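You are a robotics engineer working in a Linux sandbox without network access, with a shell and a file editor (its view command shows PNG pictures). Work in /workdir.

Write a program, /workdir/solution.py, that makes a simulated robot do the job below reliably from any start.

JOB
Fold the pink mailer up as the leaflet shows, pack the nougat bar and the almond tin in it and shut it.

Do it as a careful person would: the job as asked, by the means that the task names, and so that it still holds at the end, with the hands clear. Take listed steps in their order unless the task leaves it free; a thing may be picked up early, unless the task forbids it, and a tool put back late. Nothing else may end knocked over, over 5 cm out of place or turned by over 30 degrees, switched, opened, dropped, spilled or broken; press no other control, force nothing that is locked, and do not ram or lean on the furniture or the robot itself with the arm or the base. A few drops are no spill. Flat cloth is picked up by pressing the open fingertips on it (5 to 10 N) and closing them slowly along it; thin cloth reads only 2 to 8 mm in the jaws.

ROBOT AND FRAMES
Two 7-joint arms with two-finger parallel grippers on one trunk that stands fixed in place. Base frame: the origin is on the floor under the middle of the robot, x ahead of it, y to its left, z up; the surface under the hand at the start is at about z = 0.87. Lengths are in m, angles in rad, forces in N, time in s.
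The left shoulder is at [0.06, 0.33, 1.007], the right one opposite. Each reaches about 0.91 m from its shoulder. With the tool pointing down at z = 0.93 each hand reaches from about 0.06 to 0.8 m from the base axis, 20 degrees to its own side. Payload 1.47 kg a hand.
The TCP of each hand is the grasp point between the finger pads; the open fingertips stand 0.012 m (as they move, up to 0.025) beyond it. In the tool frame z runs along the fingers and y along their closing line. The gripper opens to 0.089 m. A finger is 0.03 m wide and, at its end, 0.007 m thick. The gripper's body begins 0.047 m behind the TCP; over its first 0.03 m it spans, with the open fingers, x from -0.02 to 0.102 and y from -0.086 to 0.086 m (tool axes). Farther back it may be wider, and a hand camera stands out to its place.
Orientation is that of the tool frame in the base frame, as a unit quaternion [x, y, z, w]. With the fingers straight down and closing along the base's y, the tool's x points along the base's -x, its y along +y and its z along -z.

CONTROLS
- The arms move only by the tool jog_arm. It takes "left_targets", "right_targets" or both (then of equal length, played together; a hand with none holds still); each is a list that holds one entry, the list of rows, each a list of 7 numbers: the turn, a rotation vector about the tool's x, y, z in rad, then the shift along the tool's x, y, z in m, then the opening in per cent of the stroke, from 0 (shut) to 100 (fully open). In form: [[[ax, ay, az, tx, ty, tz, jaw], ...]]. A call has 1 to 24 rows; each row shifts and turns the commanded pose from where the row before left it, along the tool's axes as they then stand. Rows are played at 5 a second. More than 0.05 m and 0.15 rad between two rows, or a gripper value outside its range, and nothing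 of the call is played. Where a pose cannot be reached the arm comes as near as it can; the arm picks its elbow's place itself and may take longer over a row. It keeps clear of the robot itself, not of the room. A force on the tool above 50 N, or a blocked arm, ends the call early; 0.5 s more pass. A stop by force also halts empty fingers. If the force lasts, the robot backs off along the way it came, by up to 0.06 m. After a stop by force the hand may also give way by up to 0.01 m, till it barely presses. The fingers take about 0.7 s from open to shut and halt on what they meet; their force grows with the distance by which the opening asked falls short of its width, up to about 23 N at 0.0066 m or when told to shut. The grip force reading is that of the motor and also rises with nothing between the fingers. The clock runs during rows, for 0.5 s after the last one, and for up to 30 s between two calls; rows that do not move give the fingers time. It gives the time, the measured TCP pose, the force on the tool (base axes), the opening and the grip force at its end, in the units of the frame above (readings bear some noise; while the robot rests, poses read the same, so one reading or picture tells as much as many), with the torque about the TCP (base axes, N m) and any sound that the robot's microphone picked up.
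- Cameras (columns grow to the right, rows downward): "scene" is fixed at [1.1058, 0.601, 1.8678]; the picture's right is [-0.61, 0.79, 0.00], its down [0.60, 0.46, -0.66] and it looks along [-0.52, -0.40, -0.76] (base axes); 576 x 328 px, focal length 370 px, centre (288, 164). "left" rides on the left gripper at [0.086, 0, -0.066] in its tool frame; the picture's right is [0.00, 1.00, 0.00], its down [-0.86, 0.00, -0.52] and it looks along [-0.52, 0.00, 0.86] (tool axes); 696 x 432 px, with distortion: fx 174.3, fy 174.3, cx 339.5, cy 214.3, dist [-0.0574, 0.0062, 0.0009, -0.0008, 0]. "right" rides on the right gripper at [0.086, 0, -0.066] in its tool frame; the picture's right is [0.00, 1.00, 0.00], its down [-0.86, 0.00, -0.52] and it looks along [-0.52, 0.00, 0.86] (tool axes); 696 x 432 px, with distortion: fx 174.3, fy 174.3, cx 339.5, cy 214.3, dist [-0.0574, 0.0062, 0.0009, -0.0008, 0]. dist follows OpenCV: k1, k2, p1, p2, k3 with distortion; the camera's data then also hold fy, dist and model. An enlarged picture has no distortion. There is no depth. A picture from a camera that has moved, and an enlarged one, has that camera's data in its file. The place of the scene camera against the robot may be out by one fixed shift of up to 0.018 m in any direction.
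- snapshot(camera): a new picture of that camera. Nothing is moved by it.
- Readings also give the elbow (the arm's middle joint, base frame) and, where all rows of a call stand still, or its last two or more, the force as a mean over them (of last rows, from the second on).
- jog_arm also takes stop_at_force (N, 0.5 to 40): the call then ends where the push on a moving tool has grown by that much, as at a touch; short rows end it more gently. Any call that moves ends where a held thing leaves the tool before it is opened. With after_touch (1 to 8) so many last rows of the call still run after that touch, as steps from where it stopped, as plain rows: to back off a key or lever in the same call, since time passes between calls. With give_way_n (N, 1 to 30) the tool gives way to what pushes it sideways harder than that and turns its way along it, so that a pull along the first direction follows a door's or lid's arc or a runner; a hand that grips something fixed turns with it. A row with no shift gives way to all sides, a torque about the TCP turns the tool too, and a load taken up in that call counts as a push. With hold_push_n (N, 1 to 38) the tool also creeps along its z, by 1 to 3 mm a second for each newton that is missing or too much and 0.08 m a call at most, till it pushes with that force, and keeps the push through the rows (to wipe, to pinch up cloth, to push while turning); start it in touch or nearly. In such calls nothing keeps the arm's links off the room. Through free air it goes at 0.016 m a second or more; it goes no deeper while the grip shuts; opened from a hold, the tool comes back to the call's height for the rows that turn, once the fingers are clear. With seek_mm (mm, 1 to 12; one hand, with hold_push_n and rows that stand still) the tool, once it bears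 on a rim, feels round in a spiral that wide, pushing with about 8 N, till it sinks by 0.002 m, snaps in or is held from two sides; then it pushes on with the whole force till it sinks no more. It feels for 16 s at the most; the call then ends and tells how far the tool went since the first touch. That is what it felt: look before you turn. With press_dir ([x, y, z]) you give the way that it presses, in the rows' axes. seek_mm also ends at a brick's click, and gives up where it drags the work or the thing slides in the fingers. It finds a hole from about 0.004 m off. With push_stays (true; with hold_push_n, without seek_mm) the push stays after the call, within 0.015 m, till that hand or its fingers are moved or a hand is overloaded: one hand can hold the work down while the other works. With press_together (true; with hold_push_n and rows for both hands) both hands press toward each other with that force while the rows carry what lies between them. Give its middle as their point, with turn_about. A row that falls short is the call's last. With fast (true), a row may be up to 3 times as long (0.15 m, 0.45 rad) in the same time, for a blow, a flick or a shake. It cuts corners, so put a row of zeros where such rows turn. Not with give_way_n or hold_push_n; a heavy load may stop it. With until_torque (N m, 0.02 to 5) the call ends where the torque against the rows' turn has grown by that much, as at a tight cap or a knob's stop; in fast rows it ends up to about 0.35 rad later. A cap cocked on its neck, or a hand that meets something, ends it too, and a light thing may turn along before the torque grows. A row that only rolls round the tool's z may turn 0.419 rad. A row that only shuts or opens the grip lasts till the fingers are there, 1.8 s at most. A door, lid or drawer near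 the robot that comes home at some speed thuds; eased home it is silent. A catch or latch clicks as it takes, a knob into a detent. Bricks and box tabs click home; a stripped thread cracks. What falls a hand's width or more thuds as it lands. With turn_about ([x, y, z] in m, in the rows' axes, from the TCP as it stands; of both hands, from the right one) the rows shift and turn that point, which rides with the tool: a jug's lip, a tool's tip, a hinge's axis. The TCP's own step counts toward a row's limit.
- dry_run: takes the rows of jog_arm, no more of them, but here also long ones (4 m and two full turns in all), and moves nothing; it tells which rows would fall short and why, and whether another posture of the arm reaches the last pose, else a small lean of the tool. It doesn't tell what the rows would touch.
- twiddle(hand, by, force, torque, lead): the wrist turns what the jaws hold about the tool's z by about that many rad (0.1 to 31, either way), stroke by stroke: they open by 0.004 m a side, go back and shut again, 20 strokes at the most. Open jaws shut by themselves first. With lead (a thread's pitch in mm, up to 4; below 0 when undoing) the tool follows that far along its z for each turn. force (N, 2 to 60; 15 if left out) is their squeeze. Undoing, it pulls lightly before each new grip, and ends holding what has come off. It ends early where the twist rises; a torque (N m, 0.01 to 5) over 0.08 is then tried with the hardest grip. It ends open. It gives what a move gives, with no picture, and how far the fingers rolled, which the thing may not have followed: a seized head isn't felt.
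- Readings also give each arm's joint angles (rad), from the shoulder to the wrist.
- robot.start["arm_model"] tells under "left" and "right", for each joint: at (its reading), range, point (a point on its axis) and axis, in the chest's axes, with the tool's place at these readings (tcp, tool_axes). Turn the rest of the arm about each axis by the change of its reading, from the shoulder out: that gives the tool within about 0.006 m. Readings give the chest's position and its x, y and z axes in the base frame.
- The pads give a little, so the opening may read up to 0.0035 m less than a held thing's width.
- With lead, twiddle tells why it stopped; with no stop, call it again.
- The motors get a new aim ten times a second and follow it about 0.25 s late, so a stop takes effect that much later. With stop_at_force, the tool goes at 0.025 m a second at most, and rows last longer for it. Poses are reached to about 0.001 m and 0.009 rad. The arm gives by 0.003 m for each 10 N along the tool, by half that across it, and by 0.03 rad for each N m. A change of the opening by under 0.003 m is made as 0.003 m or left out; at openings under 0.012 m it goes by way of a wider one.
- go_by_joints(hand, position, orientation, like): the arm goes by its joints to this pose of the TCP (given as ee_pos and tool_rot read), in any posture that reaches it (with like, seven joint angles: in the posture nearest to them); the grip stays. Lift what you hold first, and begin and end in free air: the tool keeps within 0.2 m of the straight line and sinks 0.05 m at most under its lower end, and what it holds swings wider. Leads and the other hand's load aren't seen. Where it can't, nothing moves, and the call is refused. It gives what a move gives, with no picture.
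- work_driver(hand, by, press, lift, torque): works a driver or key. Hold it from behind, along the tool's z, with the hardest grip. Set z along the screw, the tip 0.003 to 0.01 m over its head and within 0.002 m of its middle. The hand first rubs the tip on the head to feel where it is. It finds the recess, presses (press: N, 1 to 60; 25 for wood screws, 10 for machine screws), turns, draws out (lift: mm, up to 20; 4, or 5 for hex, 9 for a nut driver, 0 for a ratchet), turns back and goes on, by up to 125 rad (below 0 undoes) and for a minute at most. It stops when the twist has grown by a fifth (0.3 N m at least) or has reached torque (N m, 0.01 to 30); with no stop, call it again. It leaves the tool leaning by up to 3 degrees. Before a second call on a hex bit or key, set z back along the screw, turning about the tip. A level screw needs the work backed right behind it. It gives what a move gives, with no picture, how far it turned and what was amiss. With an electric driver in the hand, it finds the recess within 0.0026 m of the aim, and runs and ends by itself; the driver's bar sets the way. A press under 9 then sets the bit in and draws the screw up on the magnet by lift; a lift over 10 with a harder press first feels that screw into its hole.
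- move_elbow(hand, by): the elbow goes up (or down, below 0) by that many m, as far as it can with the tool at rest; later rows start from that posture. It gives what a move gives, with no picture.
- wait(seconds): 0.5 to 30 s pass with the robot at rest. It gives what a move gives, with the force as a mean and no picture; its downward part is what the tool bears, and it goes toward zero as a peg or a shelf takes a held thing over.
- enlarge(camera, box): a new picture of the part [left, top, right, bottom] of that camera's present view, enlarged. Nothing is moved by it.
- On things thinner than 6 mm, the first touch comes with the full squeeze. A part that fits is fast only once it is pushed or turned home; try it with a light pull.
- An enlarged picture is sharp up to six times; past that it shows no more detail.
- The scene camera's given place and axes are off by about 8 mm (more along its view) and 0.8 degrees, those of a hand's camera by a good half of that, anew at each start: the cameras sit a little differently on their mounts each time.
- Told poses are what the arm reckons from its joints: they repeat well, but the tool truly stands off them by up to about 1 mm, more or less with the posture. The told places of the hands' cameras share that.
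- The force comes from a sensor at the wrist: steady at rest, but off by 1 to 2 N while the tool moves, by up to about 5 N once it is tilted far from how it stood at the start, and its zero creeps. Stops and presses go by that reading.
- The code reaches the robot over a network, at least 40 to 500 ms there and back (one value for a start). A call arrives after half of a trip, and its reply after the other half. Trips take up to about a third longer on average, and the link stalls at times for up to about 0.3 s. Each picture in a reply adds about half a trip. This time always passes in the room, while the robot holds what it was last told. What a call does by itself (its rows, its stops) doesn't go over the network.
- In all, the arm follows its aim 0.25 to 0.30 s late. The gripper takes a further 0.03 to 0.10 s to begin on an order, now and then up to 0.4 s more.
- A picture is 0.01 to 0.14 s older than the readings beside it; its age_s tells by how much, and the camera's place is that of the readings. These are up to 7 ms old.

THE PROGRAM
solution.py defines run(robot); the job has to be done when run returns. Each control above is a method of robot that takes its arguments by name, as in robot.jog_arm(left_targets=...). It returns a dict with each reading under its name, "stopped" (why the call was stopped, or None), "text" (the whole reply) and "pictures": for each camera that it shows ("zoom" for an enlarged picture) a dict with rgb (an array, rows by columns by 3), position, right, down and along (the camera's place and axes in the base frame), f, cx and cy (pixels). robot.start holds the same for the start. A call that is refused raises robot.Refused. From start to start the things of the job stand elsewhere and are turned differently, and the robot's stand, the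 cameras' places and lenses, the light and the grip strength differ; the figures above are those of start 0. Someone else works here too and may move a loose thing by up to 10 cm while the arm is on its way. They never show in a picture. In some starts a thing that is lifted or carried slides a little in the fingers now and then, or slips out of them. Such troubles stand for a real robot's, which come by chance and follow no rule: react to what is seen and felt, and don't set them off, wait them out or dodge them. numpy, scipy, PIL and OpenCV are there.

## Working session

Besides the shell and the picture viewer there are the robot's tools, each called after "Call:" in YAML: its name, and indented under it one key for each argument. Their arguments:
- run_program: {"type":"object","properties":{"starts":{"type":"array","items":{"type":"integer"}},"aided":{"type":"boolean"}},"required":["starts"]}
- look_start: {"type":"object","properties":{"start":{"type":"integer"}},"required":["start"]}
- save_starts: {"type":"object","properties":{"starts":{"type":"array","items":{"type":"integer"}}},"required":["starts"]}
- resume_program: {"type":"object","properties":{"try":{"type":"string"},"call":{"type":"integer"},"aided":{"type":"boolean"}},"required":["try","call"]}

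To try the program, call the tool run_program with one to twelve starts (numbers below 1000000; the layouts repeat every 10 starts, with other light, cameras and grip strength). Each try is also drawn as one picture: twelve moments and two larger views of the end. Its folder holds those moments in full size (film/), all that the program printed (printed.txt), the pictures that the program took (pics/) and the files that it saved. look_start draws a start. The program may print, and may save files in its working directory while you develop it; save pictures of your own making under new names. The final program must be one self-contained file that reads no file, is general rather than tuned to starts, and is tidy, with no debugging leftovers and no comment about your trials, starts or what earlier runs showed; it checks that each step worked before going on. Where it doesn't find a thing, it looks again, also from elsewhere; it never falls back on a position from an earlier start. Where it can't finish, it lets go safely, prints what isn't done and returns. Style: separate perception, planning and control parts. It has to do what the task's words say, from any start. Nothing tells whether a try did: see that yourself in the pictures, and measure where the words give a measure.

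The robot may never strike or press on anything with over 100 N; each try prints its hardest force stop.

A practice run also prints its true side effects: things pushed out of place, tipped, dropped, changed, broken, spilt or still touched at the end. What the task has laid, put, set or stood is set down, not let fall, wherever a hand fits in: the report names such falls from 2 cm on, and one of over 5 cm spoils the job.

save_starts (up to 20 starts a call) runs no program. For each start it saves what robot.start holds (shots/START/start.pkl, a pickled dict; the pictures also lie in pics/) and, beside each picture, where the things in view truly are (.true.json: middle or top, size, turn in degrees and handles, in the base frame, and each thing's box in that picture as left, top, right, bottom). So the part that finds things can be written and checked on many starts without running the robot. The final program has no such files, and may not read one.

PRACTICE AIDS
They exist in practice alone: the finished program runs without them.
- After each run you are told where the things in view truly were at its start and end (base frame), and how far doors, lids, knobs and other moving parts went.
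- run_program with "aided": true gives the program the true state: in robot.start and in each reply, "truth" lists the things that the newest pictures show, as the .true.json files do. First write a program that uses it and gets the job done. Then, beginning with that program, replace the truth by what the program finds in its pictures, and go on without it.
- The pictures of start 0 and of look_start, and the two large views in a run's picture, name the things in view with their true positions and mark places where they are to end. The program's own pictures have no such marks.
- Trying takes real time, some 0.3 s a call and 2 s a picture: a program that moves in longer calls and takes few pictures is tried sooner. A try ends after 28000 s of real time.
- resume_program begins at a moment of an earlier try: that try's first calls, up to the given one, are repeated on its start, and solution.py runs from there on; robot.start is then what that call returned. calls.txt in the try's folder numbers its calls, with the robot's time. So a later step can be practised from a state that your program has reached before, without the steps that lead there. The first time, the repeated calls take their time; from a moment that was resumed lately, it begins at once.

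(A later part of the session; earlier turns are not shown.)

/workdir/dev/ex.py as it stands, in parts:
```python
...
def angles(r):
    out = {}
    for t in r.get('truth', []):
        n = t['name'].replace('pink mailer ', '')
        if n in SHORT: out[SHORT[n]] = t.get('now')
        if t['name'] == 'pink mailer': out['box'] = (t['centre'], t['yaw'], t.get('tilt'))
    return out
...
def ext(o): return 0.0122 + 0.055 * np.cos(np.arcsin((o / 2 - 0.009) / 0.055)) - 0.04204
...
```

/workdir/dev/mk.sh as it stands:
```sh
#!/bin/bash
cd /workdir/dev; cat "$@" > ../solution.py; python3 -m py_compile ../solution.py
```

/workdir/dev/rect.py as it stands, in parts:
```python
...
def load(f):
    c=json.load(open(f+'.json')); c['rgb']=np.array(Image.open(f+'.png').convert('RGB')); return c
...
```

View /tmp/g.png

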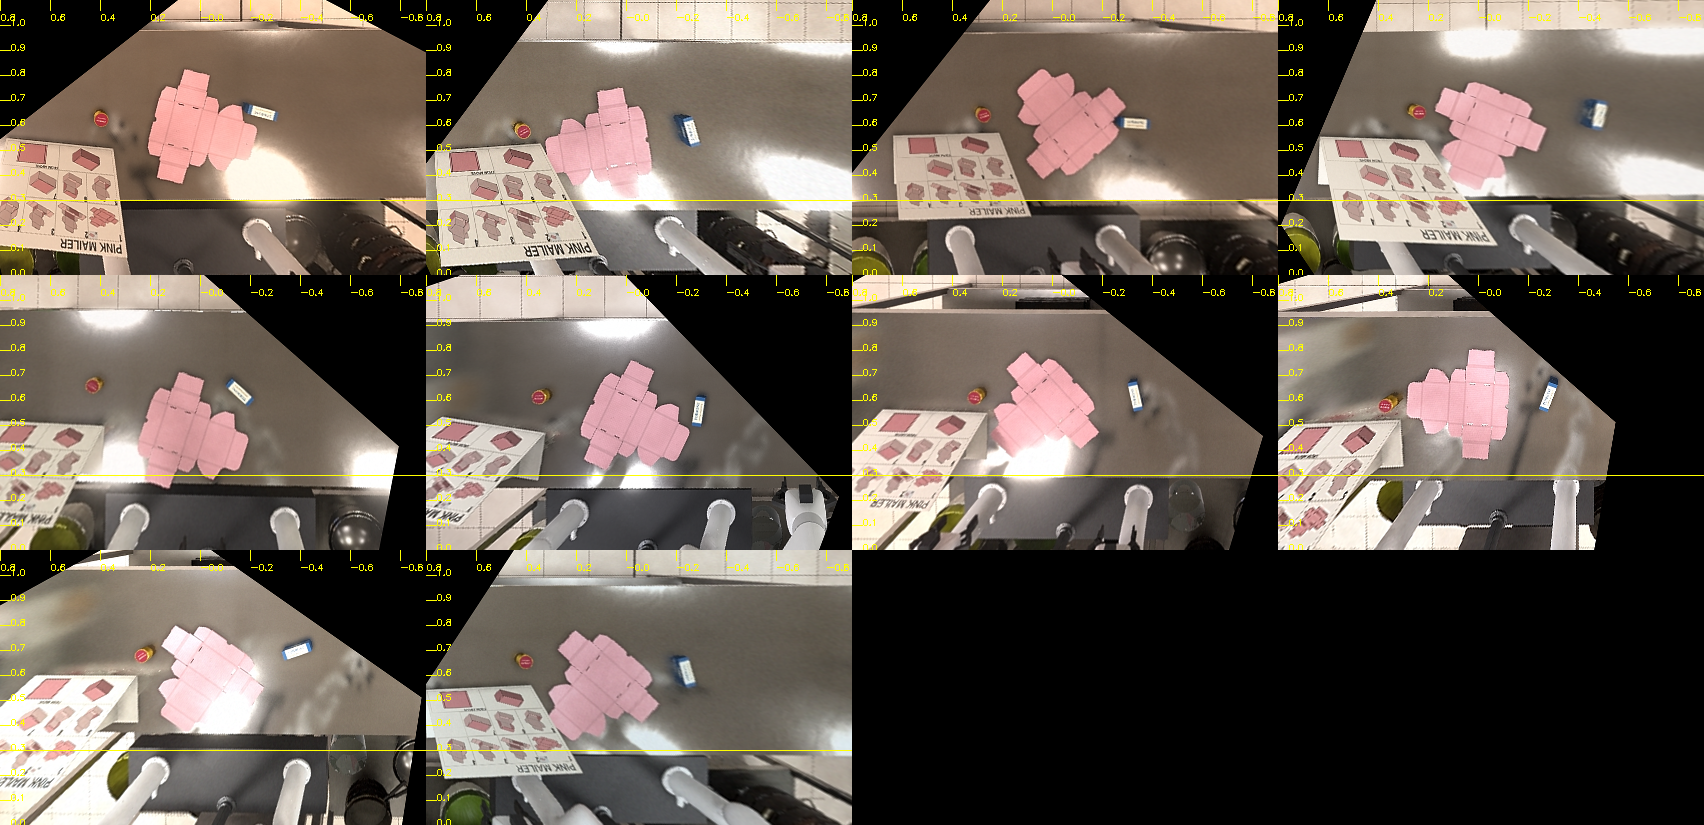

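```bash
cd /workdir/dev
cat > geom.py <<'EOF'
import numpy as np
import cv2
from scipy.spatial.transform import Rotation

MM = 0.001
UP = np.array([0.0, 0.0, 1.0])


def unit(v):
    v = np.asarray(v, float)
    return v / np.linalg.norm(v)


def turn(axis, angle):
    """Rotation matrix for `angle` rad about the unit vector `axis`."""
    x, y, z = axis
    k = np.array([[0.0, -z, y], [z, 0.0, -x], [-y, x, 0.0]])
    return np.eye(3) + np.sin(angle) * k + (1.0 - np.cos(angle)) * k @ k


def rotvec(matrix):
    return Rotation.from_matrix(matrix).as_rotvec()


def from_rotvec(w):
    angle = np.linalg.norm(w)
    return np.eye(3) if angle < 1e-12 else turn(np.asarray(w) / angle, angle)


def wrap(angle):
    return (angle + np.pi) % (2.0 * np.pi) - np.pi


def heading(degrees):
    a = np.radians(degrees)
    return np.array([np.cos(a), np.sin(a), 0.0])


def tool_attitude(camera, lean=0.0, toward=0.0):
    """A tool that points down with its camera at heading `camera`, its top then leant
    by `lean` toward the heading `toward` (all in degrees)."""
    x = heading(camera)
    upright = np.column_stack([x, np.cross(-UP, x), -UP])
    return turn(heading(toward + 90.0), np.radians(lean)) @ upright


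class Pose:
    """A frame lying on the table: origin and yaw."""

    def __init__(self, x, y, z, yaw):
        self.origin = np.array([x, y, z], float)
        self.yaw = float(wrap(yaw))
        self.axes = turn(UP, self.yaw)

    def point(self, millimetres):
        return self.origin + np.asarray(millimetres, float) @ self.axes.T * MM

    def local(self, point):
        return (np.asarray(point) - self.origin) @ self.axes / MM


# ----------------------------------------------------------------------------------------
# The mailer. Millimetres in the blank's own frame: the origin is under the middle of the
# floor panel, y points toward the lid and x along the long walls.
# ----------------------------------------------------------------------------------------

CARD = 2.7
HALF_X, HALF_Y, WALL = 88.4, 56.5, 62.7
EAR_X, EAR_TIP = 85.0, 137.5
TOP_X, INNER_X, SIDE_TIP = 151.2, 158.3, 219.0
LID_Y, TUCK_Y, TUCK_TIP = 119.2, 228.9, 287.0
WING_X, WING_TIP = 77.2, 131.0
SIDES = {'right': 1, 'left': -1}


class Panel:
    """A flat piece that hangs on `parent` by a crease through `pivot`; `out` points from
    the crease into the piece while the blank is flat."""

    def __init__(self, parent, pivot, out, outline):
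        self.parent = parent
        self.pivot = np.array([*pivot, CARD / 2.0])
        self.out = np.array([*out, 0.0])
        self.axis = np.cross(self.out, UP)
        self.outline = np.array(outline, float)


def cut_blank():
    def both(half):
        return half + [(-x, y) for x, y in reversed(half)]

    notch = [(11.0 * np.cos(a), -LID_Y + 11.0 * np.sin(a)) for a in np.linspace(0, np.pi / 2, 4)[:3]]
    corner = [(52.5 + 20.0 * np.cos(a), 267.0 + 20.0 * np.sin(a)) for a in np.linspace(0, np.pi / 2, 5)]
    panels = {
        'floor': Panel(None, (0, 0), (0, 1), both([(HALF_X, -HALF_Y), (HALF_X, HALF_Y)])),
        'front': Panel('floor', (0, -HALF_Y), (0, -1), both([(EAR_X, -HALF_Y), (EAR_X, -LID_Y)] + notch)),
        'back': Panel('floor', (0, HALF_Y), (0, 1), both([(EAR_X, HALF_Y), (EAR_X, LID_Y)])),
        'lid': Panel('back', (0, LID_Y), (0, 1), both([(WING_X, LID_Y), (WING_X, TUCK_Y)])),
        'tuck': Panel('lid', (0, TUCK_Y), (0, 1), both([(72.5, TUCK_Y)] + corner)),
    }
    ear = [(EAR_X, 60.0), (134.0, 60.0), (EAR_TIP, 63.5), (EAR_TIP, 101.0), (112.0, 115.5), (EAR_X, 117.5)]
    wing = [(WING_X, 121.5), (90.0, 124.5), (105.0, 133.0), (119.0, 149.0), (WING_TIP, 168.0),
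            (WING_TIP, 203.0), (WING_X, 222.0)]
    for side, s in SIDES.items():
        def strip(x0, y0, x1, y1):
            return [(s * x0, -y0), (s * x1, -y1), (s * x1, y1), (s * x0, y0)]

        panels[side + ' outer'] = Panel('floor', (s * HALF_X, 0), (s, 0), strip(HALF_X, 57.5, TOP_X, 57.5))
        panels[side + ' top'] = Panel(side + ' outer', (s * TOP_X, 0), (s, 0), strip(TOP_X, 53.7, INNER_X, 53.5))
        panels[side + ' inner'] = Panel(side + ' top', (s * INNER_X, 0), (s, 0), strip(INNER_X, 53.5, SIDE_TIP, 51.0))
        panels[side + ' wing'] = Panel('lid', (s * WING_X, 0), (s, 0), [(s * x, y) for x, y in wing])
        for wall, e in (('front', -1), ('back', 1)):
            panels[f'{side} {wall} ear'] = Panel(wall, (s * EAR_X, 0), (s, 0), [(s * x, e * y) for x, y in ear])
    return panels


PANELS = cut_blank()


def fold(angles):
    """For each panel the (rotation, shift) that takes it from the flat blank to its place
    at these crease angles (degrees; creases not named are flat)."""
    placed = {'floor': (np.eye(3), np.zeros(3))}
    for name, panel in PANELS.items():
        if panel.parent:
            rot, shift = placed[panel.parent]
            own = turn(panel.axis, np.radians(angles.get(name, 0.0)))
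            placed[name] = (rot @ own, rot @ (panel.pivot - own @ panel.pivot) + shift)
    return placed


# ----------------------------------------------------------------------------------------
# The robot's shape
# ----------------------------------------------------------------------------------------

STROKE = 88.9
SHOULDER = {'left': np.array([0.06, 0.33, 1.007]), 'right': np.array([0.06, -0.33, 1.007])}


def tip_length(opening):
    """How far the fingertips stand beyond the TCP at this opening (both in mm)."""
    return np.sqrt(55.0 ** 2 - (opening / 2.0 - 9.0) ** 2) - 29.8


class ArmModel:
    """Kinematics of one arm, from the robot's own description of its joints."""

    def __init__(self, start, hand):
        model = start['arm_model'][hand]
        chest, axes = np.array(start['chest position']), np.array(start['chest axes']).T
        self.zero = np.array(model['at'])
        self.limits = np.array(model['range'])
        self.points = np.array(model['point']) @ axes.T + chest
        self.axes = np.array([unit(a) for a in np.array(model['axis']) @ axes.T])
        self.tcp = axes @ np.array(model['tcp']) + chest
        self.attitude = Rotation.from_matrix(axes @ np.array(model['tool_axes']).T).as_matrix()

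    def forward(self, joints):
        """TCP, tool attitude, and a point and the direction of each joint's axis."""
        rot, shift, points, axes = np.eye(3), np.zeros(3), [], []
        for point, axis, angle in zip(self.points, self.axes, joints - self.zero):
            points.append(rot @ point + shift)
            axes.append(rot @ axis)
            own = turn(axis, angle)
            rot, shift = rot @ own, rot @ (point - own @ point) + shift
        return rot @ self.tcp + shift, rot @ self.attitude, np.array(points), np.array(axes)

    def inverse(self, position, attitude, joints, easy=None):
        """Joints near `joints` for this pose, drawn toward `easy`; None if out of reach."""
        joints = np.array(joints, float)
        for step in range(60):
            tcp, rot, points, axes = self.forward(joints)
            error = np.r_[position - tcp, 0.3 * rotvec(attitude @ rot.T)]
            settling = easy is None or step >= 20
            if settling and np.linalg.norm(error) < 3e-4:
                return joints
            jacobian = np.vstack([np.cross(axes, tcp - points).T, 0.3 * axes.T])
            solver = jacobian.T @ np.linalg.inv(jacobian @ jacobian.T + 1e-4 * np.eye(6))
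            change = solver @ error
            if not settling:
                change += (np.eye(7) - solver @ jacobian) @ (0.3 * (easy - joints))
            change *= min(1.0, 0.4 / max(np.abs(change).max(), 1e-9))
            joints = np.clip(joints + change, self.limits[:, 0] + 0.05, self.limits[:, 1] - 0.05)
        return None

    def posture(self, position, attitude):
        """The plain elbow-up posture for a pose, or None."""
        offset = position - self.points[0]
        bearing = np.arctan2(offset[1], offset[0])
        sense = np.sign(self.axes[0][2])
        roll = sense * wrap(bearing - twist_of(attitude))
        easy = np.array([sense * bearing, 0.2, 0.0, 1.5, 0.0, 1.4, np.clip(roll, -2.8, 2.8)])
        return self.inverse(position, attitude, easy, easy)


def swing_of(attitude):
    """The rotation vector that leans a tool pointing down into this attitude."""
    axis = np.cross(-UP, attitude[:, 2])
    size = np.linalg.norm(axis)
    return axis if size < 1e-9 else axis / size * np.arctan2(size, -attitude[2, 2])


def twist_of(attitude):
    """The heading (rad) of the tool's camera once the lean is taken out."""
    x = from_rotvec(swing_of(attitude)).T @ attitude[:, 0]
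    return np.arctan2(x[1], x[0])
EOF
cat > chk.py <<'EOF'
"""offline clearance checks"""
import pickle, sys
exec(open('/workdir/dev/geom.py').read())
np.set_printoptions(precision=2, suppress=True, linewidth=170)
def panel_points(name, step=3.0):
    o = PANELS[name].outline; pts = []
    for a, b in zip(o, np.roll(o, -1, 0)):
        n = max(1, int(np.linalg.norm(b - a) / 1.5)); pts += [a + (b - a) * t / n for t in range(n)]
    X, Y = np.meshgrid(np.arange(o[:, 0].min(), o[:, 0].max(), step), np.arange(o[:, 1].min(), o[:, 1].max(), step))
    c = o.astype(np.float32)
    pts += [p for p in np.c_[X.ravel(), Y.ravel()] if cv2.pointPolygonTest(c, (float(p[0]), float(p[1])), False) > 0]
    return np.c_[np.array(pts), np.full(len(pts), CARD / 2)]
PP = {n: panel_points(n) for n in PANELS}
def sd_box(P, lo, hi):
    lo = np.array(lo, float); hi = np.array(hi, float)
    q = np.abs(P - (lo + hi) / 2) - (hi - lo) / 2
    return np.linalg.norm(np.maximum(q, 0), axis=1) + np.minimum(q.max(1), 0)
def sd_seg(P, a, b, r):
    a = np.array(a, float); d = np.array(b, float) - a
    t = np.clip((P - a) @ d / (d @ d), 0, 1)
    return np.linalg.norm(P - a - t[:, None] * d, axis=1) - r
def sd_link(P, a, b, r, w):
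    d2 = sd_seg(P[:, 1:], a, b, r); dx = np.abs(P[:, 0]) - w
    return np.hypot(np.maximum(d2, 0), np.maximum(dx, 0)) + np.minimum(np.maximum(d2, dx), 0)
def grip_sd(P, o):
    """P in tool frame mm (TCP origin); dict part -> distances"""
    P = P.copy(); P[:, 1] = np.abs(P[:, 1]); e = tip_length(o); h = o / 2
    ph = np.arcsin((h - 9) / 55) + np.radians(9.4 + 17.7)
    I = (h + 11, e - 46); O = (h + 26, e - 61); C = (35 + 52 * np.sin(ph), -91 + 52 * np.cos(ph))
    return {'pad': sd_box(P, [-16, h, e - 40], [16, h + 6.5, e]), 'fing': sd_box(P, [-8, h + 6, e - 44], [8, h + 13.5, e - 8]),
            'link': np.min([sd_link(P, I, O, 6, 8), sd_link(P, I, (20, -76), 6, 14), sd_link(P, O, C, 5, 6), sd_link(P, C, (35, -91), 5, 6)], 0),
            'body': np.min([sd_box(P, [-25, -52, -100], [25, 52, -47.5]), sd_box(P, [-34, -50, -150], [34, 50, -100]), sd_box(P, [-45, -15, -115], [-25, 15, -80]),
                            sd_seg(P, [0, 0, -150], [0, 0, -260], 41)], 0),
            'cam': np.minimum(sd_box(P, [68, -14, -98], [102, 14, -58]), sd_seg(P, [85, 0, -90], [38, 0, -145], 6))}
TX, TY = np.meshgrid(np.arange(-450, 450, 6.), np.arange(-450, 450, 6.)); TABLE = np.c_[TX.ravel(), TY.ravel(), np.full(TX.size, -CARD / 2)]
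def clearance(tcp, R, o, angles, skip=(), limit=15):
    """tcp mm and R in the box frame -> list of (distance, part, panel)"""
    F = fold(angles); out = []
    for n in list(PANELS) + ['table']:
        P = TABLE if n == 'table' else PP[n] @ F[n][0].T + F[n][1]
        L = (P - tcp) @ R
        L = L[(np.abs(L[:, 0] - 25) < 110) & (np.abs(L[:, 1]) < 120) & (L[:, 2] < 60)]
        if not len(L): continue
        for part, d in grip_sd(L, o).items():
            m = d.min() - CARD / 2
            if m < limit and (part, n) not in skip: out.append((round(float(m), 1), part, n))
    return sorted(out)
START = pickle.load(open('/workdir/shots/0/start.pkl', 'rb'))
ARMS = {h: ArmModel(START, h) for h in ('left', 'right')}
if __name__ == '__main__':
    for h, p in (('left', [0.48, -0.16, 0.9]), ('right', [0.48, -0.16, 0.9])):
        for cam in range(0, 360, 45):
            print(h, cam, ARMS[h].posture(np.array(p), tool_attitude(cam)))
EOF
python3 chk.py
```

```text
left 0 [ 0.86  0.67 -0.    1.29 -0.    1.18  0.86]
left 45 [ 0.86  0.67 -0.    1.29 -0.    1.18  1.65]
left 90 [ 0.86  0.67 -0.    1.29 -0.    1.18  2.43]
left 135 None
left 180 [ 0.86  0.67 -0.    1.29 -0.    1.18 -2.28]
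left 225 [ 0.86  0.67 -0.    1.29 -0.    1.18 -1.49]
left 270 [ 0.86  0.67 -0.    1.29 -0.    1.18 -0.71]
left 315 [ 0.86  0.67 -0.    1.29 -0.    1.18  0.08]
right 0 [ 0.38  0.03 -0.    2.21  0.    0.9   0.38]
right 45 [ 0.38  0.03 -0.    2.21  0.    0.9  -0.4 ]
right 90 [ 0.38  0.03  0.    2.21  0.    0.9  -1.19]
right 135 [ 0.38  0.03  0.    2.21  0.    0.9  -1.97]
right 180 [ 0.38  0.03  0.    2.21  0.    0.9  -2.76]
right 225 [0.38 0.03 0.   2.21 0.   0.9  2.74]
right 270 [0.38 0.03 0.   2.21 0.   0.9  1.96]
right 315 [ 0.38  0.03 -0.    2.21  0.    0.9   1.17]
```

```bash
cd /workdir/dev; cat > ctl.py <<'EOF'


# ----------------------------------------------------------------------------------------
# Control: moving the hands
# ----------------------------------------------------------------------------------------

HANDS = ('left', 'right')
ROW_S = 0.2
MAX_ROWS = 24


class Trouble(Exception):
    """A step did not go as it should."""


class Hands:
    """Plays tool paths on the robot and keeps track of what each hand was last told."""

    def __init__(self, robot):
        self.robot = robot
        self.reading = robot.start
        self.aim = {hand: self.pose(hand) for hand in HANDS}
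        self.jaw = {hand: min(STROKE, self.opening(hand)) for hand in HANDS}

    def pose(self, hand):
        return (np.array(self.reading[hand + '_ee_pos'], float),
                Rotation.from_quat(self.reading[hand + '_tool_rot']).as_matrix())

    def opening(self, hand):
        return self.reading[hand + '_opening'] / MM

    def joints(self, hand):
        return np.array(self.reading[hand + '_joint angles'], float)

    def force(self, hand):
        return np.array(self.reading.get(hand + '_mean force', self.reading[hand + '_ft_force']), float)

    def rest(self, seconds=0.5):
        self.reading = self.robot.wait(seconds=seconds)

    def take_bearings(self, hand):
        """Go on from where the hand truly is."""
        self.aim[hand] = self.pose(hand)

    def rows(self, hand, path, speed, spin):
        """Rows that lead through `path`, a list of (position, attitude, opening) in which None
        stands for "as before", and the pose and opening that each row ends at."""
        position, attitude = self.aim[hand]
        jaw = self.jaw[hand]
        rows, marks = [], []
        for goal, goal_attitude, goal_jaw in path:
            goal = position if goal is None else np.asarray(goal, float)
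            goal_attitude = attitude if goal_attitude is None else goal_attitude
            goal_jaw = jaw if goal_jaw is None else goal_jaw
            origin, first_jaw = position, jaw
            swing, twist = swing_of(attitude), twist_of(attitude)
            more_swing = swing_of(goal_attitude) - swing
            more_twist = self.roll_between(hand, (position, attitude), (goal, goal_attitude))
            count = int(np.ceil(max(1.0, np.linalg.norm(goal - origin) / (speed * ROW_S),
                                    (np.linalg.norm(more_swing) + abs(more_twist)) / (spin * ROW_S))))
            for part in np.arange(1, count + 1) / count:
                there = origin + (goal - origin) * part
                turned = from_rotvec(swing + more_swing * part) @ tool_attitude(np.degrees(twist + more_twist * part))
                jaw = first_jaw + (goal_jaw - first_jaw) * part
                row = [*rotvec(attitude.T @ turned), *(attitude.T @ (there - position)),
                       np.clip(100.0 * jaw / STROKE, 0.0, 100.0)]
                rows.append([float(value) for value in row])
                position, attitude = there, turned
                marks.append((position, attitude, jaw))
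        return rows, marks

    @staticmethod
    def roll_between(hand, first, second):
        """The roll from one pose to another that does not wind the last joint past its stop."""
        short = wrap(twist_of(second[1]) - twist_of(first[1]))
        if abs(short) < 0.6:
            return short

        def unwound(position, attitude):
            offset = position - 0.25 * attitude[:, 2] - SHOULDER[hand]
            bearing = np.arctan2(offset[1], offset[0])
            return bearing + wrap(twist_of(attitude) - bearing)

        return unwound(*second) - unwound(*first)

    def move(self, hand, path, speed=0.2, spin=0.7, dwell=0, **options):
        """Moves one hand along a path; gives why it was stopped, or None."""
        return self.move_together({hand: path}, speed, spin, dwell, **options)

    def move_together(self, paths, speed=0.2, spin=0.7, dwell=0, **options):
        plans = {hand: self.rows(hand, path, speed, spin) for hand, path in paths.items()}
        length = max(len(rows) for rows, _ in plans.values()) + dwell
        for rows, marks in plans.values():
            rows += [[0.0] * 6 + [rows[-1][6]]] * (length - len(rows))
            marks += [marks[-1]] * (length - len(marks))
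        calls = -(-length // MAX_ROWS)
        cuts = [length * k // calls for k in range(calls + 1)]
        for begin, end in zip(cuts, cuts[1:]):
            targets = {hand + '_targets': [rows[begin:end]] for hand, (rows, _) in plans.items()}
            self.reading = self.robot.jog_arm(**targets, **options)
            stopped = self.reading['stopped']
            for hand, (_, marks) in plans.items():
                self.aim[hand], self.jaw[hand] = marks[end - 1][:2], marks[end - 1][2]
                if stopped or 'hold_push_n' in options:
                    self.take_bearings(hand)
            if stopped:
                return stopped
        return None

    def push(self, hand, path, direction, newtons, **options):
        """Moves along a path while pushing toward `direction` (base axes) with a steady force."""
        way = self.aim[hand][1].T @ unit(direction)
        return self.move(hand, path, hold_push_n=float(newtons), press_dir=[float(v) for v in way], **options)

    def shifted(self, hand, offset):
        """A waypoint `offset` (mm, base axes) from the hand's aim."""
        return self.aim[hand][0] + np.asarray(offset, float) * MM, None, None

    def swing_to(self, hand, position, attitude, joints):
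        self.reading = self.robot.go_by_joints(
            hand=hand, position=[float(v) for v in position], like=[float(v) for v in joints],
            orientation=[float(v) for v in Rotation.from_matrix(attitude).as_quat()])
        self.take_bearings(hand)
EOF
cat > dbg.py <<'EOF'

import pickle, os
np.set_printoptions(precision=1, suppress=True, linewidth=160)
SHORT = {'front wall': 'front', 'back wall': 'back', 'lid': 'lid', 'tuck flap': 'tuck'}
for _s in SIDES:
    SHORT.update({f'{_s} front ear': f'{_s} front ear', f'{_s} back ear': f'{_s} back ear', f'{_s} outer wall': f'{_s} outer', f'{_s} wall top': f'{_s} top', f'{_s} inner wall': f'{_s} inner', f'{_s} lid wing': f'{_s} wing'})
def abbr(n): return n if ' ' not in n else ''.join(w[0] for w in n.split()).upper()
def true_angles(r):
    return {SHORT[t['name'][12:]]: t['now'] for t in r.get('truth', []) if t['name'][12:] in SHORT}
def true_thing(r, name):
    return next((t for t in r.get('truth', []) if t['name'] == name), None)
def true_box(r):
    m = true_thing(r, 'pink mailer')
    a = np.radians(m['yaw']); c = np.array(m['centre'][:2])
    ang = true_angles(r); F = fold(ang); A = [np.zeros(2)]; B = [c]
    for t in r['truth']:
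        n = SHORT.get(t['name'][12:])
        if n and PANELS[n].parent == 'floor':
            A.append(PANELS[n].pivot[:2] * MM); B.append(np.array(t['pivot'][:2]))
    A = np.array(A); B = np.array(B); ac = A - A.mean(0); bc = B - B.mean(0)
    w = 0.003
    a = np.arctan2((ac[:, 0] * bc[:, 1] - ac[:, 1] * bc[:, 0]).sum() + w * np.sin(a), (ac * bc).sum() + w * np.cos(a))
    o = B.mean(0) - turn(UP, a)[:2, :2] @ A.mean(0)
    return Pose(o[0], o[1], 0.87, a)
def angs(r):
    m = true_thing(r, 'pink mailer')
    return ' '.join(f'{abbr(k)}={v:.0f}' for k, v in sorted(true_angles(r).items()) if abs(v) > 0.7) + (f" box={m['centre']},{m['yaw']:.0f},{m.get('tilt')}" if m else '')
def zoom_at(robot, c, P, half):
    d = np.array(P) - c['position']; z = d @ c['along']
    u = c['f'] * (d @ c['right']) / z + c['cx']; v = c['f'] * (d @ c['down']) / z + c['cy']
    w = c['f'] * half / z; hh = w * 328 / 576
    return robot.enlarge(camera='scene', box=[int(max(0, u - w)), int(max(0, v - hh)), int(min(576, u + w)), int(min(328, v + hh))])
class Spy:
    """wraps the robot: logs odd replies, counts calls"""
    def __init__(s, robot):
        s._r = robot; s.start = robot.start; s.Refused = robot.Refused; s.n = 0
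        s.log = open('log.txt', 'w')
    def __getattr__(s, name):
        def call(**kw):
            r = getattr(s._r, name)(**kw); s.n += 1
            known = ('time_s', 'left_', 'right_', 'chest', 'right joints', 'left joints')
            odd = [l for l in r['text'].split('\n') if not l.startswith(known) and 'changed by as much' not in l and 'times; it' not in l and l != 'taken']
            if odd: s.say(f'  !! #{s.n} {name}', ' | '.join(odd)[:330])
            return r
        return call
    def say(s, *a):
        print(*a, file=s.log, flush=True)
EOF
cat > x1.py <<'EOF'

STATION_1 = Pose(0.49, -0.13, 0.87, np.radians(180))
STATION_2 = Pose(0.48, -0.16, 0.87, np.radians(-65))
HOME = {'left': (np.array([0.33, 0.10, 1.19]), tool_attitude(0)), 'right': (np.array([0.40, -0.48, 1.15]), tool_attitude(0))}

class Exp:
    def __init__(s, robot):
        s.robot = Spy(robot); s.h = Hands(s.robot); s.say = s.robot.say
        st = pickle.load(open('/workdir/shots/%d/start.pkl' % START_NO, 'rb')) if 'arm_model' not in robot.start else robot.start
        s.arm = {h: ArmModel(st, h) for h in HANDS}; s.sc = st['pictures']['scene']
        s.box = true_box(robot.start)
    def locate(s, half=0.26):
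        r = zoom_at(s.robot, s.sc, s.box.point([0, 0, 50]), half); s.box = true_box(r); s.say(f'#{s.robot.n} look', angs(r)); return r
    def pic(s, half=0.2, at=(0, 0, 50)):
        r = zoom_at(s.robot, s.sc, s.box.point(at), half); s.say(f'#{s.robot.n} pic', angs(r))
    def note(s, hand, tag, off=(0, 0, 0)):
        p, R = s.h.pose(hand)
        s.say(f"#{s.robot.n} {tag:7s} {hand[0]} p={s.box.local(p + R @ np.array(off) * MM)} F={s.h.force(hand) @ s.box.axes} op={s.h.opening(hand):.1f} {angs(s.h.reading)}")
    def way(s, point, att, opening, off=None):
        off = (0, 0, tip_length(opening)) if off is None else off
        R = s.box.axes @ att
        return s.box.point(point) - R @ np.array(off, float) * MM, R, opening
    def home(s, hand, jaw=None):
        p, R = s.h.aim[hand]; P, Q = HOME[hand]
        s.h.move(hand, [([p[0], p[1], max(p[2], P[2] - 0.03)], None, None), (P, Q, jaw)], dwell=1); s.h.take_bearings(hand)
    def grip_yaw(s, hand, p, yaw):
        o = p - SHOULDER[hand]; b = np.arctan2(o[1], o[0]); return np.degrees(b + wrap(2 * (yaw - b)) / 2)
    def park_bar(s):
        t = true_thing(s.robot.start, 'nougat bar'); p = np.array(t['centre']); p[2] = 0.87 + 0.004 + tip_length(36) * MM
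        R = tool_attitude(s.grip_yaw('right', p, np.radians(t['yaw'])))
        s.h.move('right', [(p + 0.1 * UP, R, 60), (p, R, 60)], dwell=1)
        s.h.move('right', [(None, None, 32)], dwell=3); s.note('right', 'bar')
        q = np.array([0.56, -0.62, p[2] + 0.001]); Q = tool_attitude(-20)
        s.h.move('right', [(p + 0.05 * UP, None, None), (q + 0.05 * UP, Q, None), (q + 0.01 * UP, Q, None)])
        s.h.move('right', [(q, Q, None)], speed=0.03, dwell=1); s.h.move('right', [(None, None, 55)], dwell=2)
        s.h.move('right', [s.h.shifted('right', [0, 0, 120])])
    def press(s, hand, point, att, opening, force, hover=60):
        x, y = point
        s.h.move(hand, [s.way([x, y, hover], att, opening), s.way([x, y, 12], att, opening)], dwell=1); s.h.take_bearings(hand)
        s.h.move(hand, [s.way([x, y, -2], att, opening)], stop_at_force=5)
        s.h.push(hand, [(None, None, None)], -UP, force, dwell=5, push_stays=True); s.note(hand, 'press', (0, 0, tip_length(opening)))
    def drag(s, hand, goal, force=15):
        d = wrap(goal.yaw - s.box.yaw); o = goal.origin - SHOULDER[hand]
        cam = np.degrees(np.arctan2(o[1], o[0]) - d / 2)
        s.press(hand, (0, 0), tool_attitude(cam - np.degrees(s.box.yaw)), 85, force, hover=120)
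        p, R = s.h.aim[hand]; q = np.r_[goal.origin[:2], p[2]]
        s.h.push(hand, [(q, None, None)], -UP, force, speed=0.06); s.note(hand, 'slid')
        p, R = s.h.aim[hand]
        s.h.push(hand, [(None, turn(UP, d) @ R, None)], -UP, force, spin=0.4); s.note(hand, 'turned')
        s.h.move(hand, [s.h.shifted(hand, [0, 0, 60])]); s.locate()
EOF
cat > r1.py <<'EOF'
START_NO = 5
def run(robot):
    e = Exp(robot); e.say(angs(robot.start))
    e.home('left'); e.park_bar()
    e.drag('right', STATION_1)
    e.drag('right', Pose(0.49, -0.13, 0.87, np.radians(230)), 6)
    e.drag('right', STATION_1, 30)
EOF
./mk.sh geom.py ctl.py dbg.py x1.py r1.py
```

```text
(no output)
```

Call:
run_program:
  starts: [5]
  aided: true

```text
start 5: the program ran to its end; ended at 63 s after 30 calls; force stops 0; side effects: none; picture: runs/011_start5/film.png
truly, at the start (base frame, m): pink mailer middle [0.554, 0.05, 0.871], turned 154.0 degrees; nougat bar middle [0.573, -0.273, 0.879], turned -9.0 degrees; pink mailer inside top [0.552, 0.047, 0.873], turned 154.0 degrees; almond tin middle [0.632, 0.357, 0.88], turned 90.0 degrees; mailer leaflet middle [0.422, 0.569, 1.003], turned 81.0 degrees; pink mailer right lid wing middle [0.387, -0.063, 0.871], turned to 0.0 degrees (shut 90.0, open 0.0); pink mailer lid middle [0.478, -0.107, 0.871], turned to 0.0 degrees (shut 90.0, open 0.0); pink mailer tuck flap middle [0.442, -0.181, 0.871], turned to 0.0 degrees (shut 90.0, open 0.0); pink mailer right back ear middle [0.417, 0.02, 0.871], turned to 0.0 degrees (shut 90.0, open 0.0); pink mailer back wall middle [0.515, -0.029, 0.871], turned to -0.0 degrees (shut 90.0, open 0.0); pink mailer left lid wing middle [0.568, -0.151, 0.871], turned to 0.0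 degrees (shut 90.0, open 0.0); pink mailer right outer wall middle [0.446, 0.103, 0.871], turned to 0.0 degrees (shut 90.0, open 0.0); pink mailer right wall top middle [0.415, 0.118, 0.871], turned to -0.0 degrees (shut 90.0, open 0.0); pink mailer right inner wall middle [0.384, 0.133, 0.871], turned to -0.0 degrees (shut 90.0, open 0.0); pink mailer left back ear middle [0.615, -0.076, 0.871], turned to 0.0 degrees (shut 90.0, open 0.0); pink mailer right front ear middle [0.493, 0.176, 0.871], turned to 0.0 degrees (shut 90.0, open 0.0)
truly, at the end (base frame, m): pink mailer middle [0.492, -0.115, 0.872], turned 162.0 degrees; nougat bar middle [0.561, -0.62, 0.879], turned -20.0 degrees; pink mailer inside top [0.491, -0.118, 0.873], turned 162.0 degrees; almond tin middle [0.632, 0.357, 0.88], turned 90.0 degrees; pink mailer back wall middle [0.465, -0.199, 0.872], turned to -0.0 degrees (shut 90.0, open 0.0); pink mailer front wall middle [0.519, -0.031, 0.872], turned to 0.1 degrees (shut 90.0, open 0.0); pink mailer left outer wall middle [0.606, -0.152, 0.872], turned to 0.1 degrees (shut 90.0, open 0.0); pink mailer right outer wall middle [0.378, -0.078, 0.872], turned to 0.1 degrees (shut 90.0, open 0.0); pink mailer left back ear middle [0.57, -0.231, 0.872], turned to 0.1 degrees (shut 90.0, open 0.0); pink mailer right back ear middle [0.361, -0.163, 0.872], turned to 0.1 degrees (shut 90.0, open 0.0); pink mailer left front ear middle [0.623, -0.066, 0.872], turned to 0.1 degrees (shut 90.0, open 0.0); pink mailer right front ear middle [0.414, 0.002, 0.872], turned to 0.0 degrees (shut 90.0, open 0.0); pink mailer left wall top middle [0.639, -0.162, 0.872], turned to 0.1 degrees (shut 90.0, open 0.0); pink mailer right wall top middle [0.345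, -0.067, 0.872], turned to -0.0 degrees (shut 90.0, open 0.0); pink mailer lid middle [0.438, -0.281, 0.871], turned to 0.0 degrees (shut 90.0, open 0.0); pink mailer left lid wing middle [0.534, -0.312, 0.872], turned to 0.0 degrees (shut 90.0, open 0.0)
truly, parts that move: pink mailer right lid wing turns from 90 (shut) to 0 (open) degrees: 0 at the start, 0 to 0 on the way, 0 at the end; pink mailer lid turns from 90 (shut) to 0 (open) degrees: 0 at the start, 0 to 0 on the way, 0 at the end; pink mailer tuck flap turns from 90 (shut) to 0 (open) degrees: 0 at the start, 0 to 0 on the way, 0 at the end; pink mailer right back ear turns from 90 (shut) to 0 (open) degrees: 0 at the start, 0 to 0.1 on the way, 0.1 at the end; pink mailer back wall turns from 90 (shut) to 0 (open) degrees: -0 at the start, -0 to -0 on the way, -0 at the end; pink mailer left lid wing turns from 90 (shut) to 0 (open) degrees: 0 at the start, 0 to 0 on the way, 0 at the end; pink mailer right outer wall turns from 90 (shut) to 0 (open) degrees: 0 at the start, 0 to 0.1 on the way, 0.1 at the end; pink mailer right wall top turns from 90 (shut) to 0 (open) degrees: -0 at the start, -0 to -0 on the way, -0 at the end
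```

```bash
cd /workdir; d=$(ls -d runs/* | tail -1); ls $d; cat $d/log.txt
```

```text
calls.txt
film
film.png
log.txt
pics
printed.txt
solution.py
 box=[0.554, 0.05, 0.871],154,0
#5 bar     r p=[-159.3  281.3   28.6] F=[0.1 0.1 0.2] op=34.4  box=[0.554, 0.05, 0.871],154,0
#12 press   r p=[ 0.5 -0.9  1.7] F=[ 2.2  3.5 12.6] op=87.6  box=[0.554, 0.051, 0.871],154,0
  !! #13 jog_arm stopped in row 10 (right hand): the held thing left the tool; the commanded pose is now the measured one
#13 slid    r p=[-10.8  92.2  17. ] F=[0.7 0.6 3.6] op=85.6  box=[0.524, -0.02, 0.871],156,0
#14 turned  r p=[-11.4  87.5  13.7] F=[ 0.5 -4.3 12.6] op=87.6  box=[0.524, -0.021, 0.871],157,0
  !! #15 jog_arm stopped in row 2 (right hand): the held thing left the tool; the commanded pose is now the measured one
#16 look  box=[0.524, -0.021, 0.871],157,0
#19 press   r p=[-0.1 -0.6  3. ] F=[0.4 0.  4.8] op=85.2  box=[0.524, -0.021, 0.871],157,0
#20 slid    r p=[-11.6 112.   16.6] F=[ 0.4 -2.5  5.7] op=85.6  box=[0.503, -0.09, 0.871],158,0
#21 turned  r p=[-11.8 113.9  16.8] F=[0.3 1.  5.6] op=85.2  box=[0.501, -0.085, 0.871],161,0
#23 look  box=[0.501, -0.086, 0.872],161,0
#26 press   r p=[-1.  -1.5 -0.1] F=[ 5.9  6.3 23.8] op=90.4  box=[0.503, -0.085, 0.871],160,0
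#27 slid    r p=[-6.3 35.4 13.5] F=[  0.5 -10.6  28.8] op=89.2  box=[0.495, -0.11, 0.871],161,0
#28 turned  r p=[-5.5 45.2 -2.6] F=[-0.6 -1.2 11.6] op=88.0  box=[0.493, -0.114, 0.871],162,0
  !! #29 jog_arm stopped in row 2 (right hand): the held thing left the tool; the commanded pose is now the measured one
#30 look  box=[0.492, -0.115, 0.872],162,0
```

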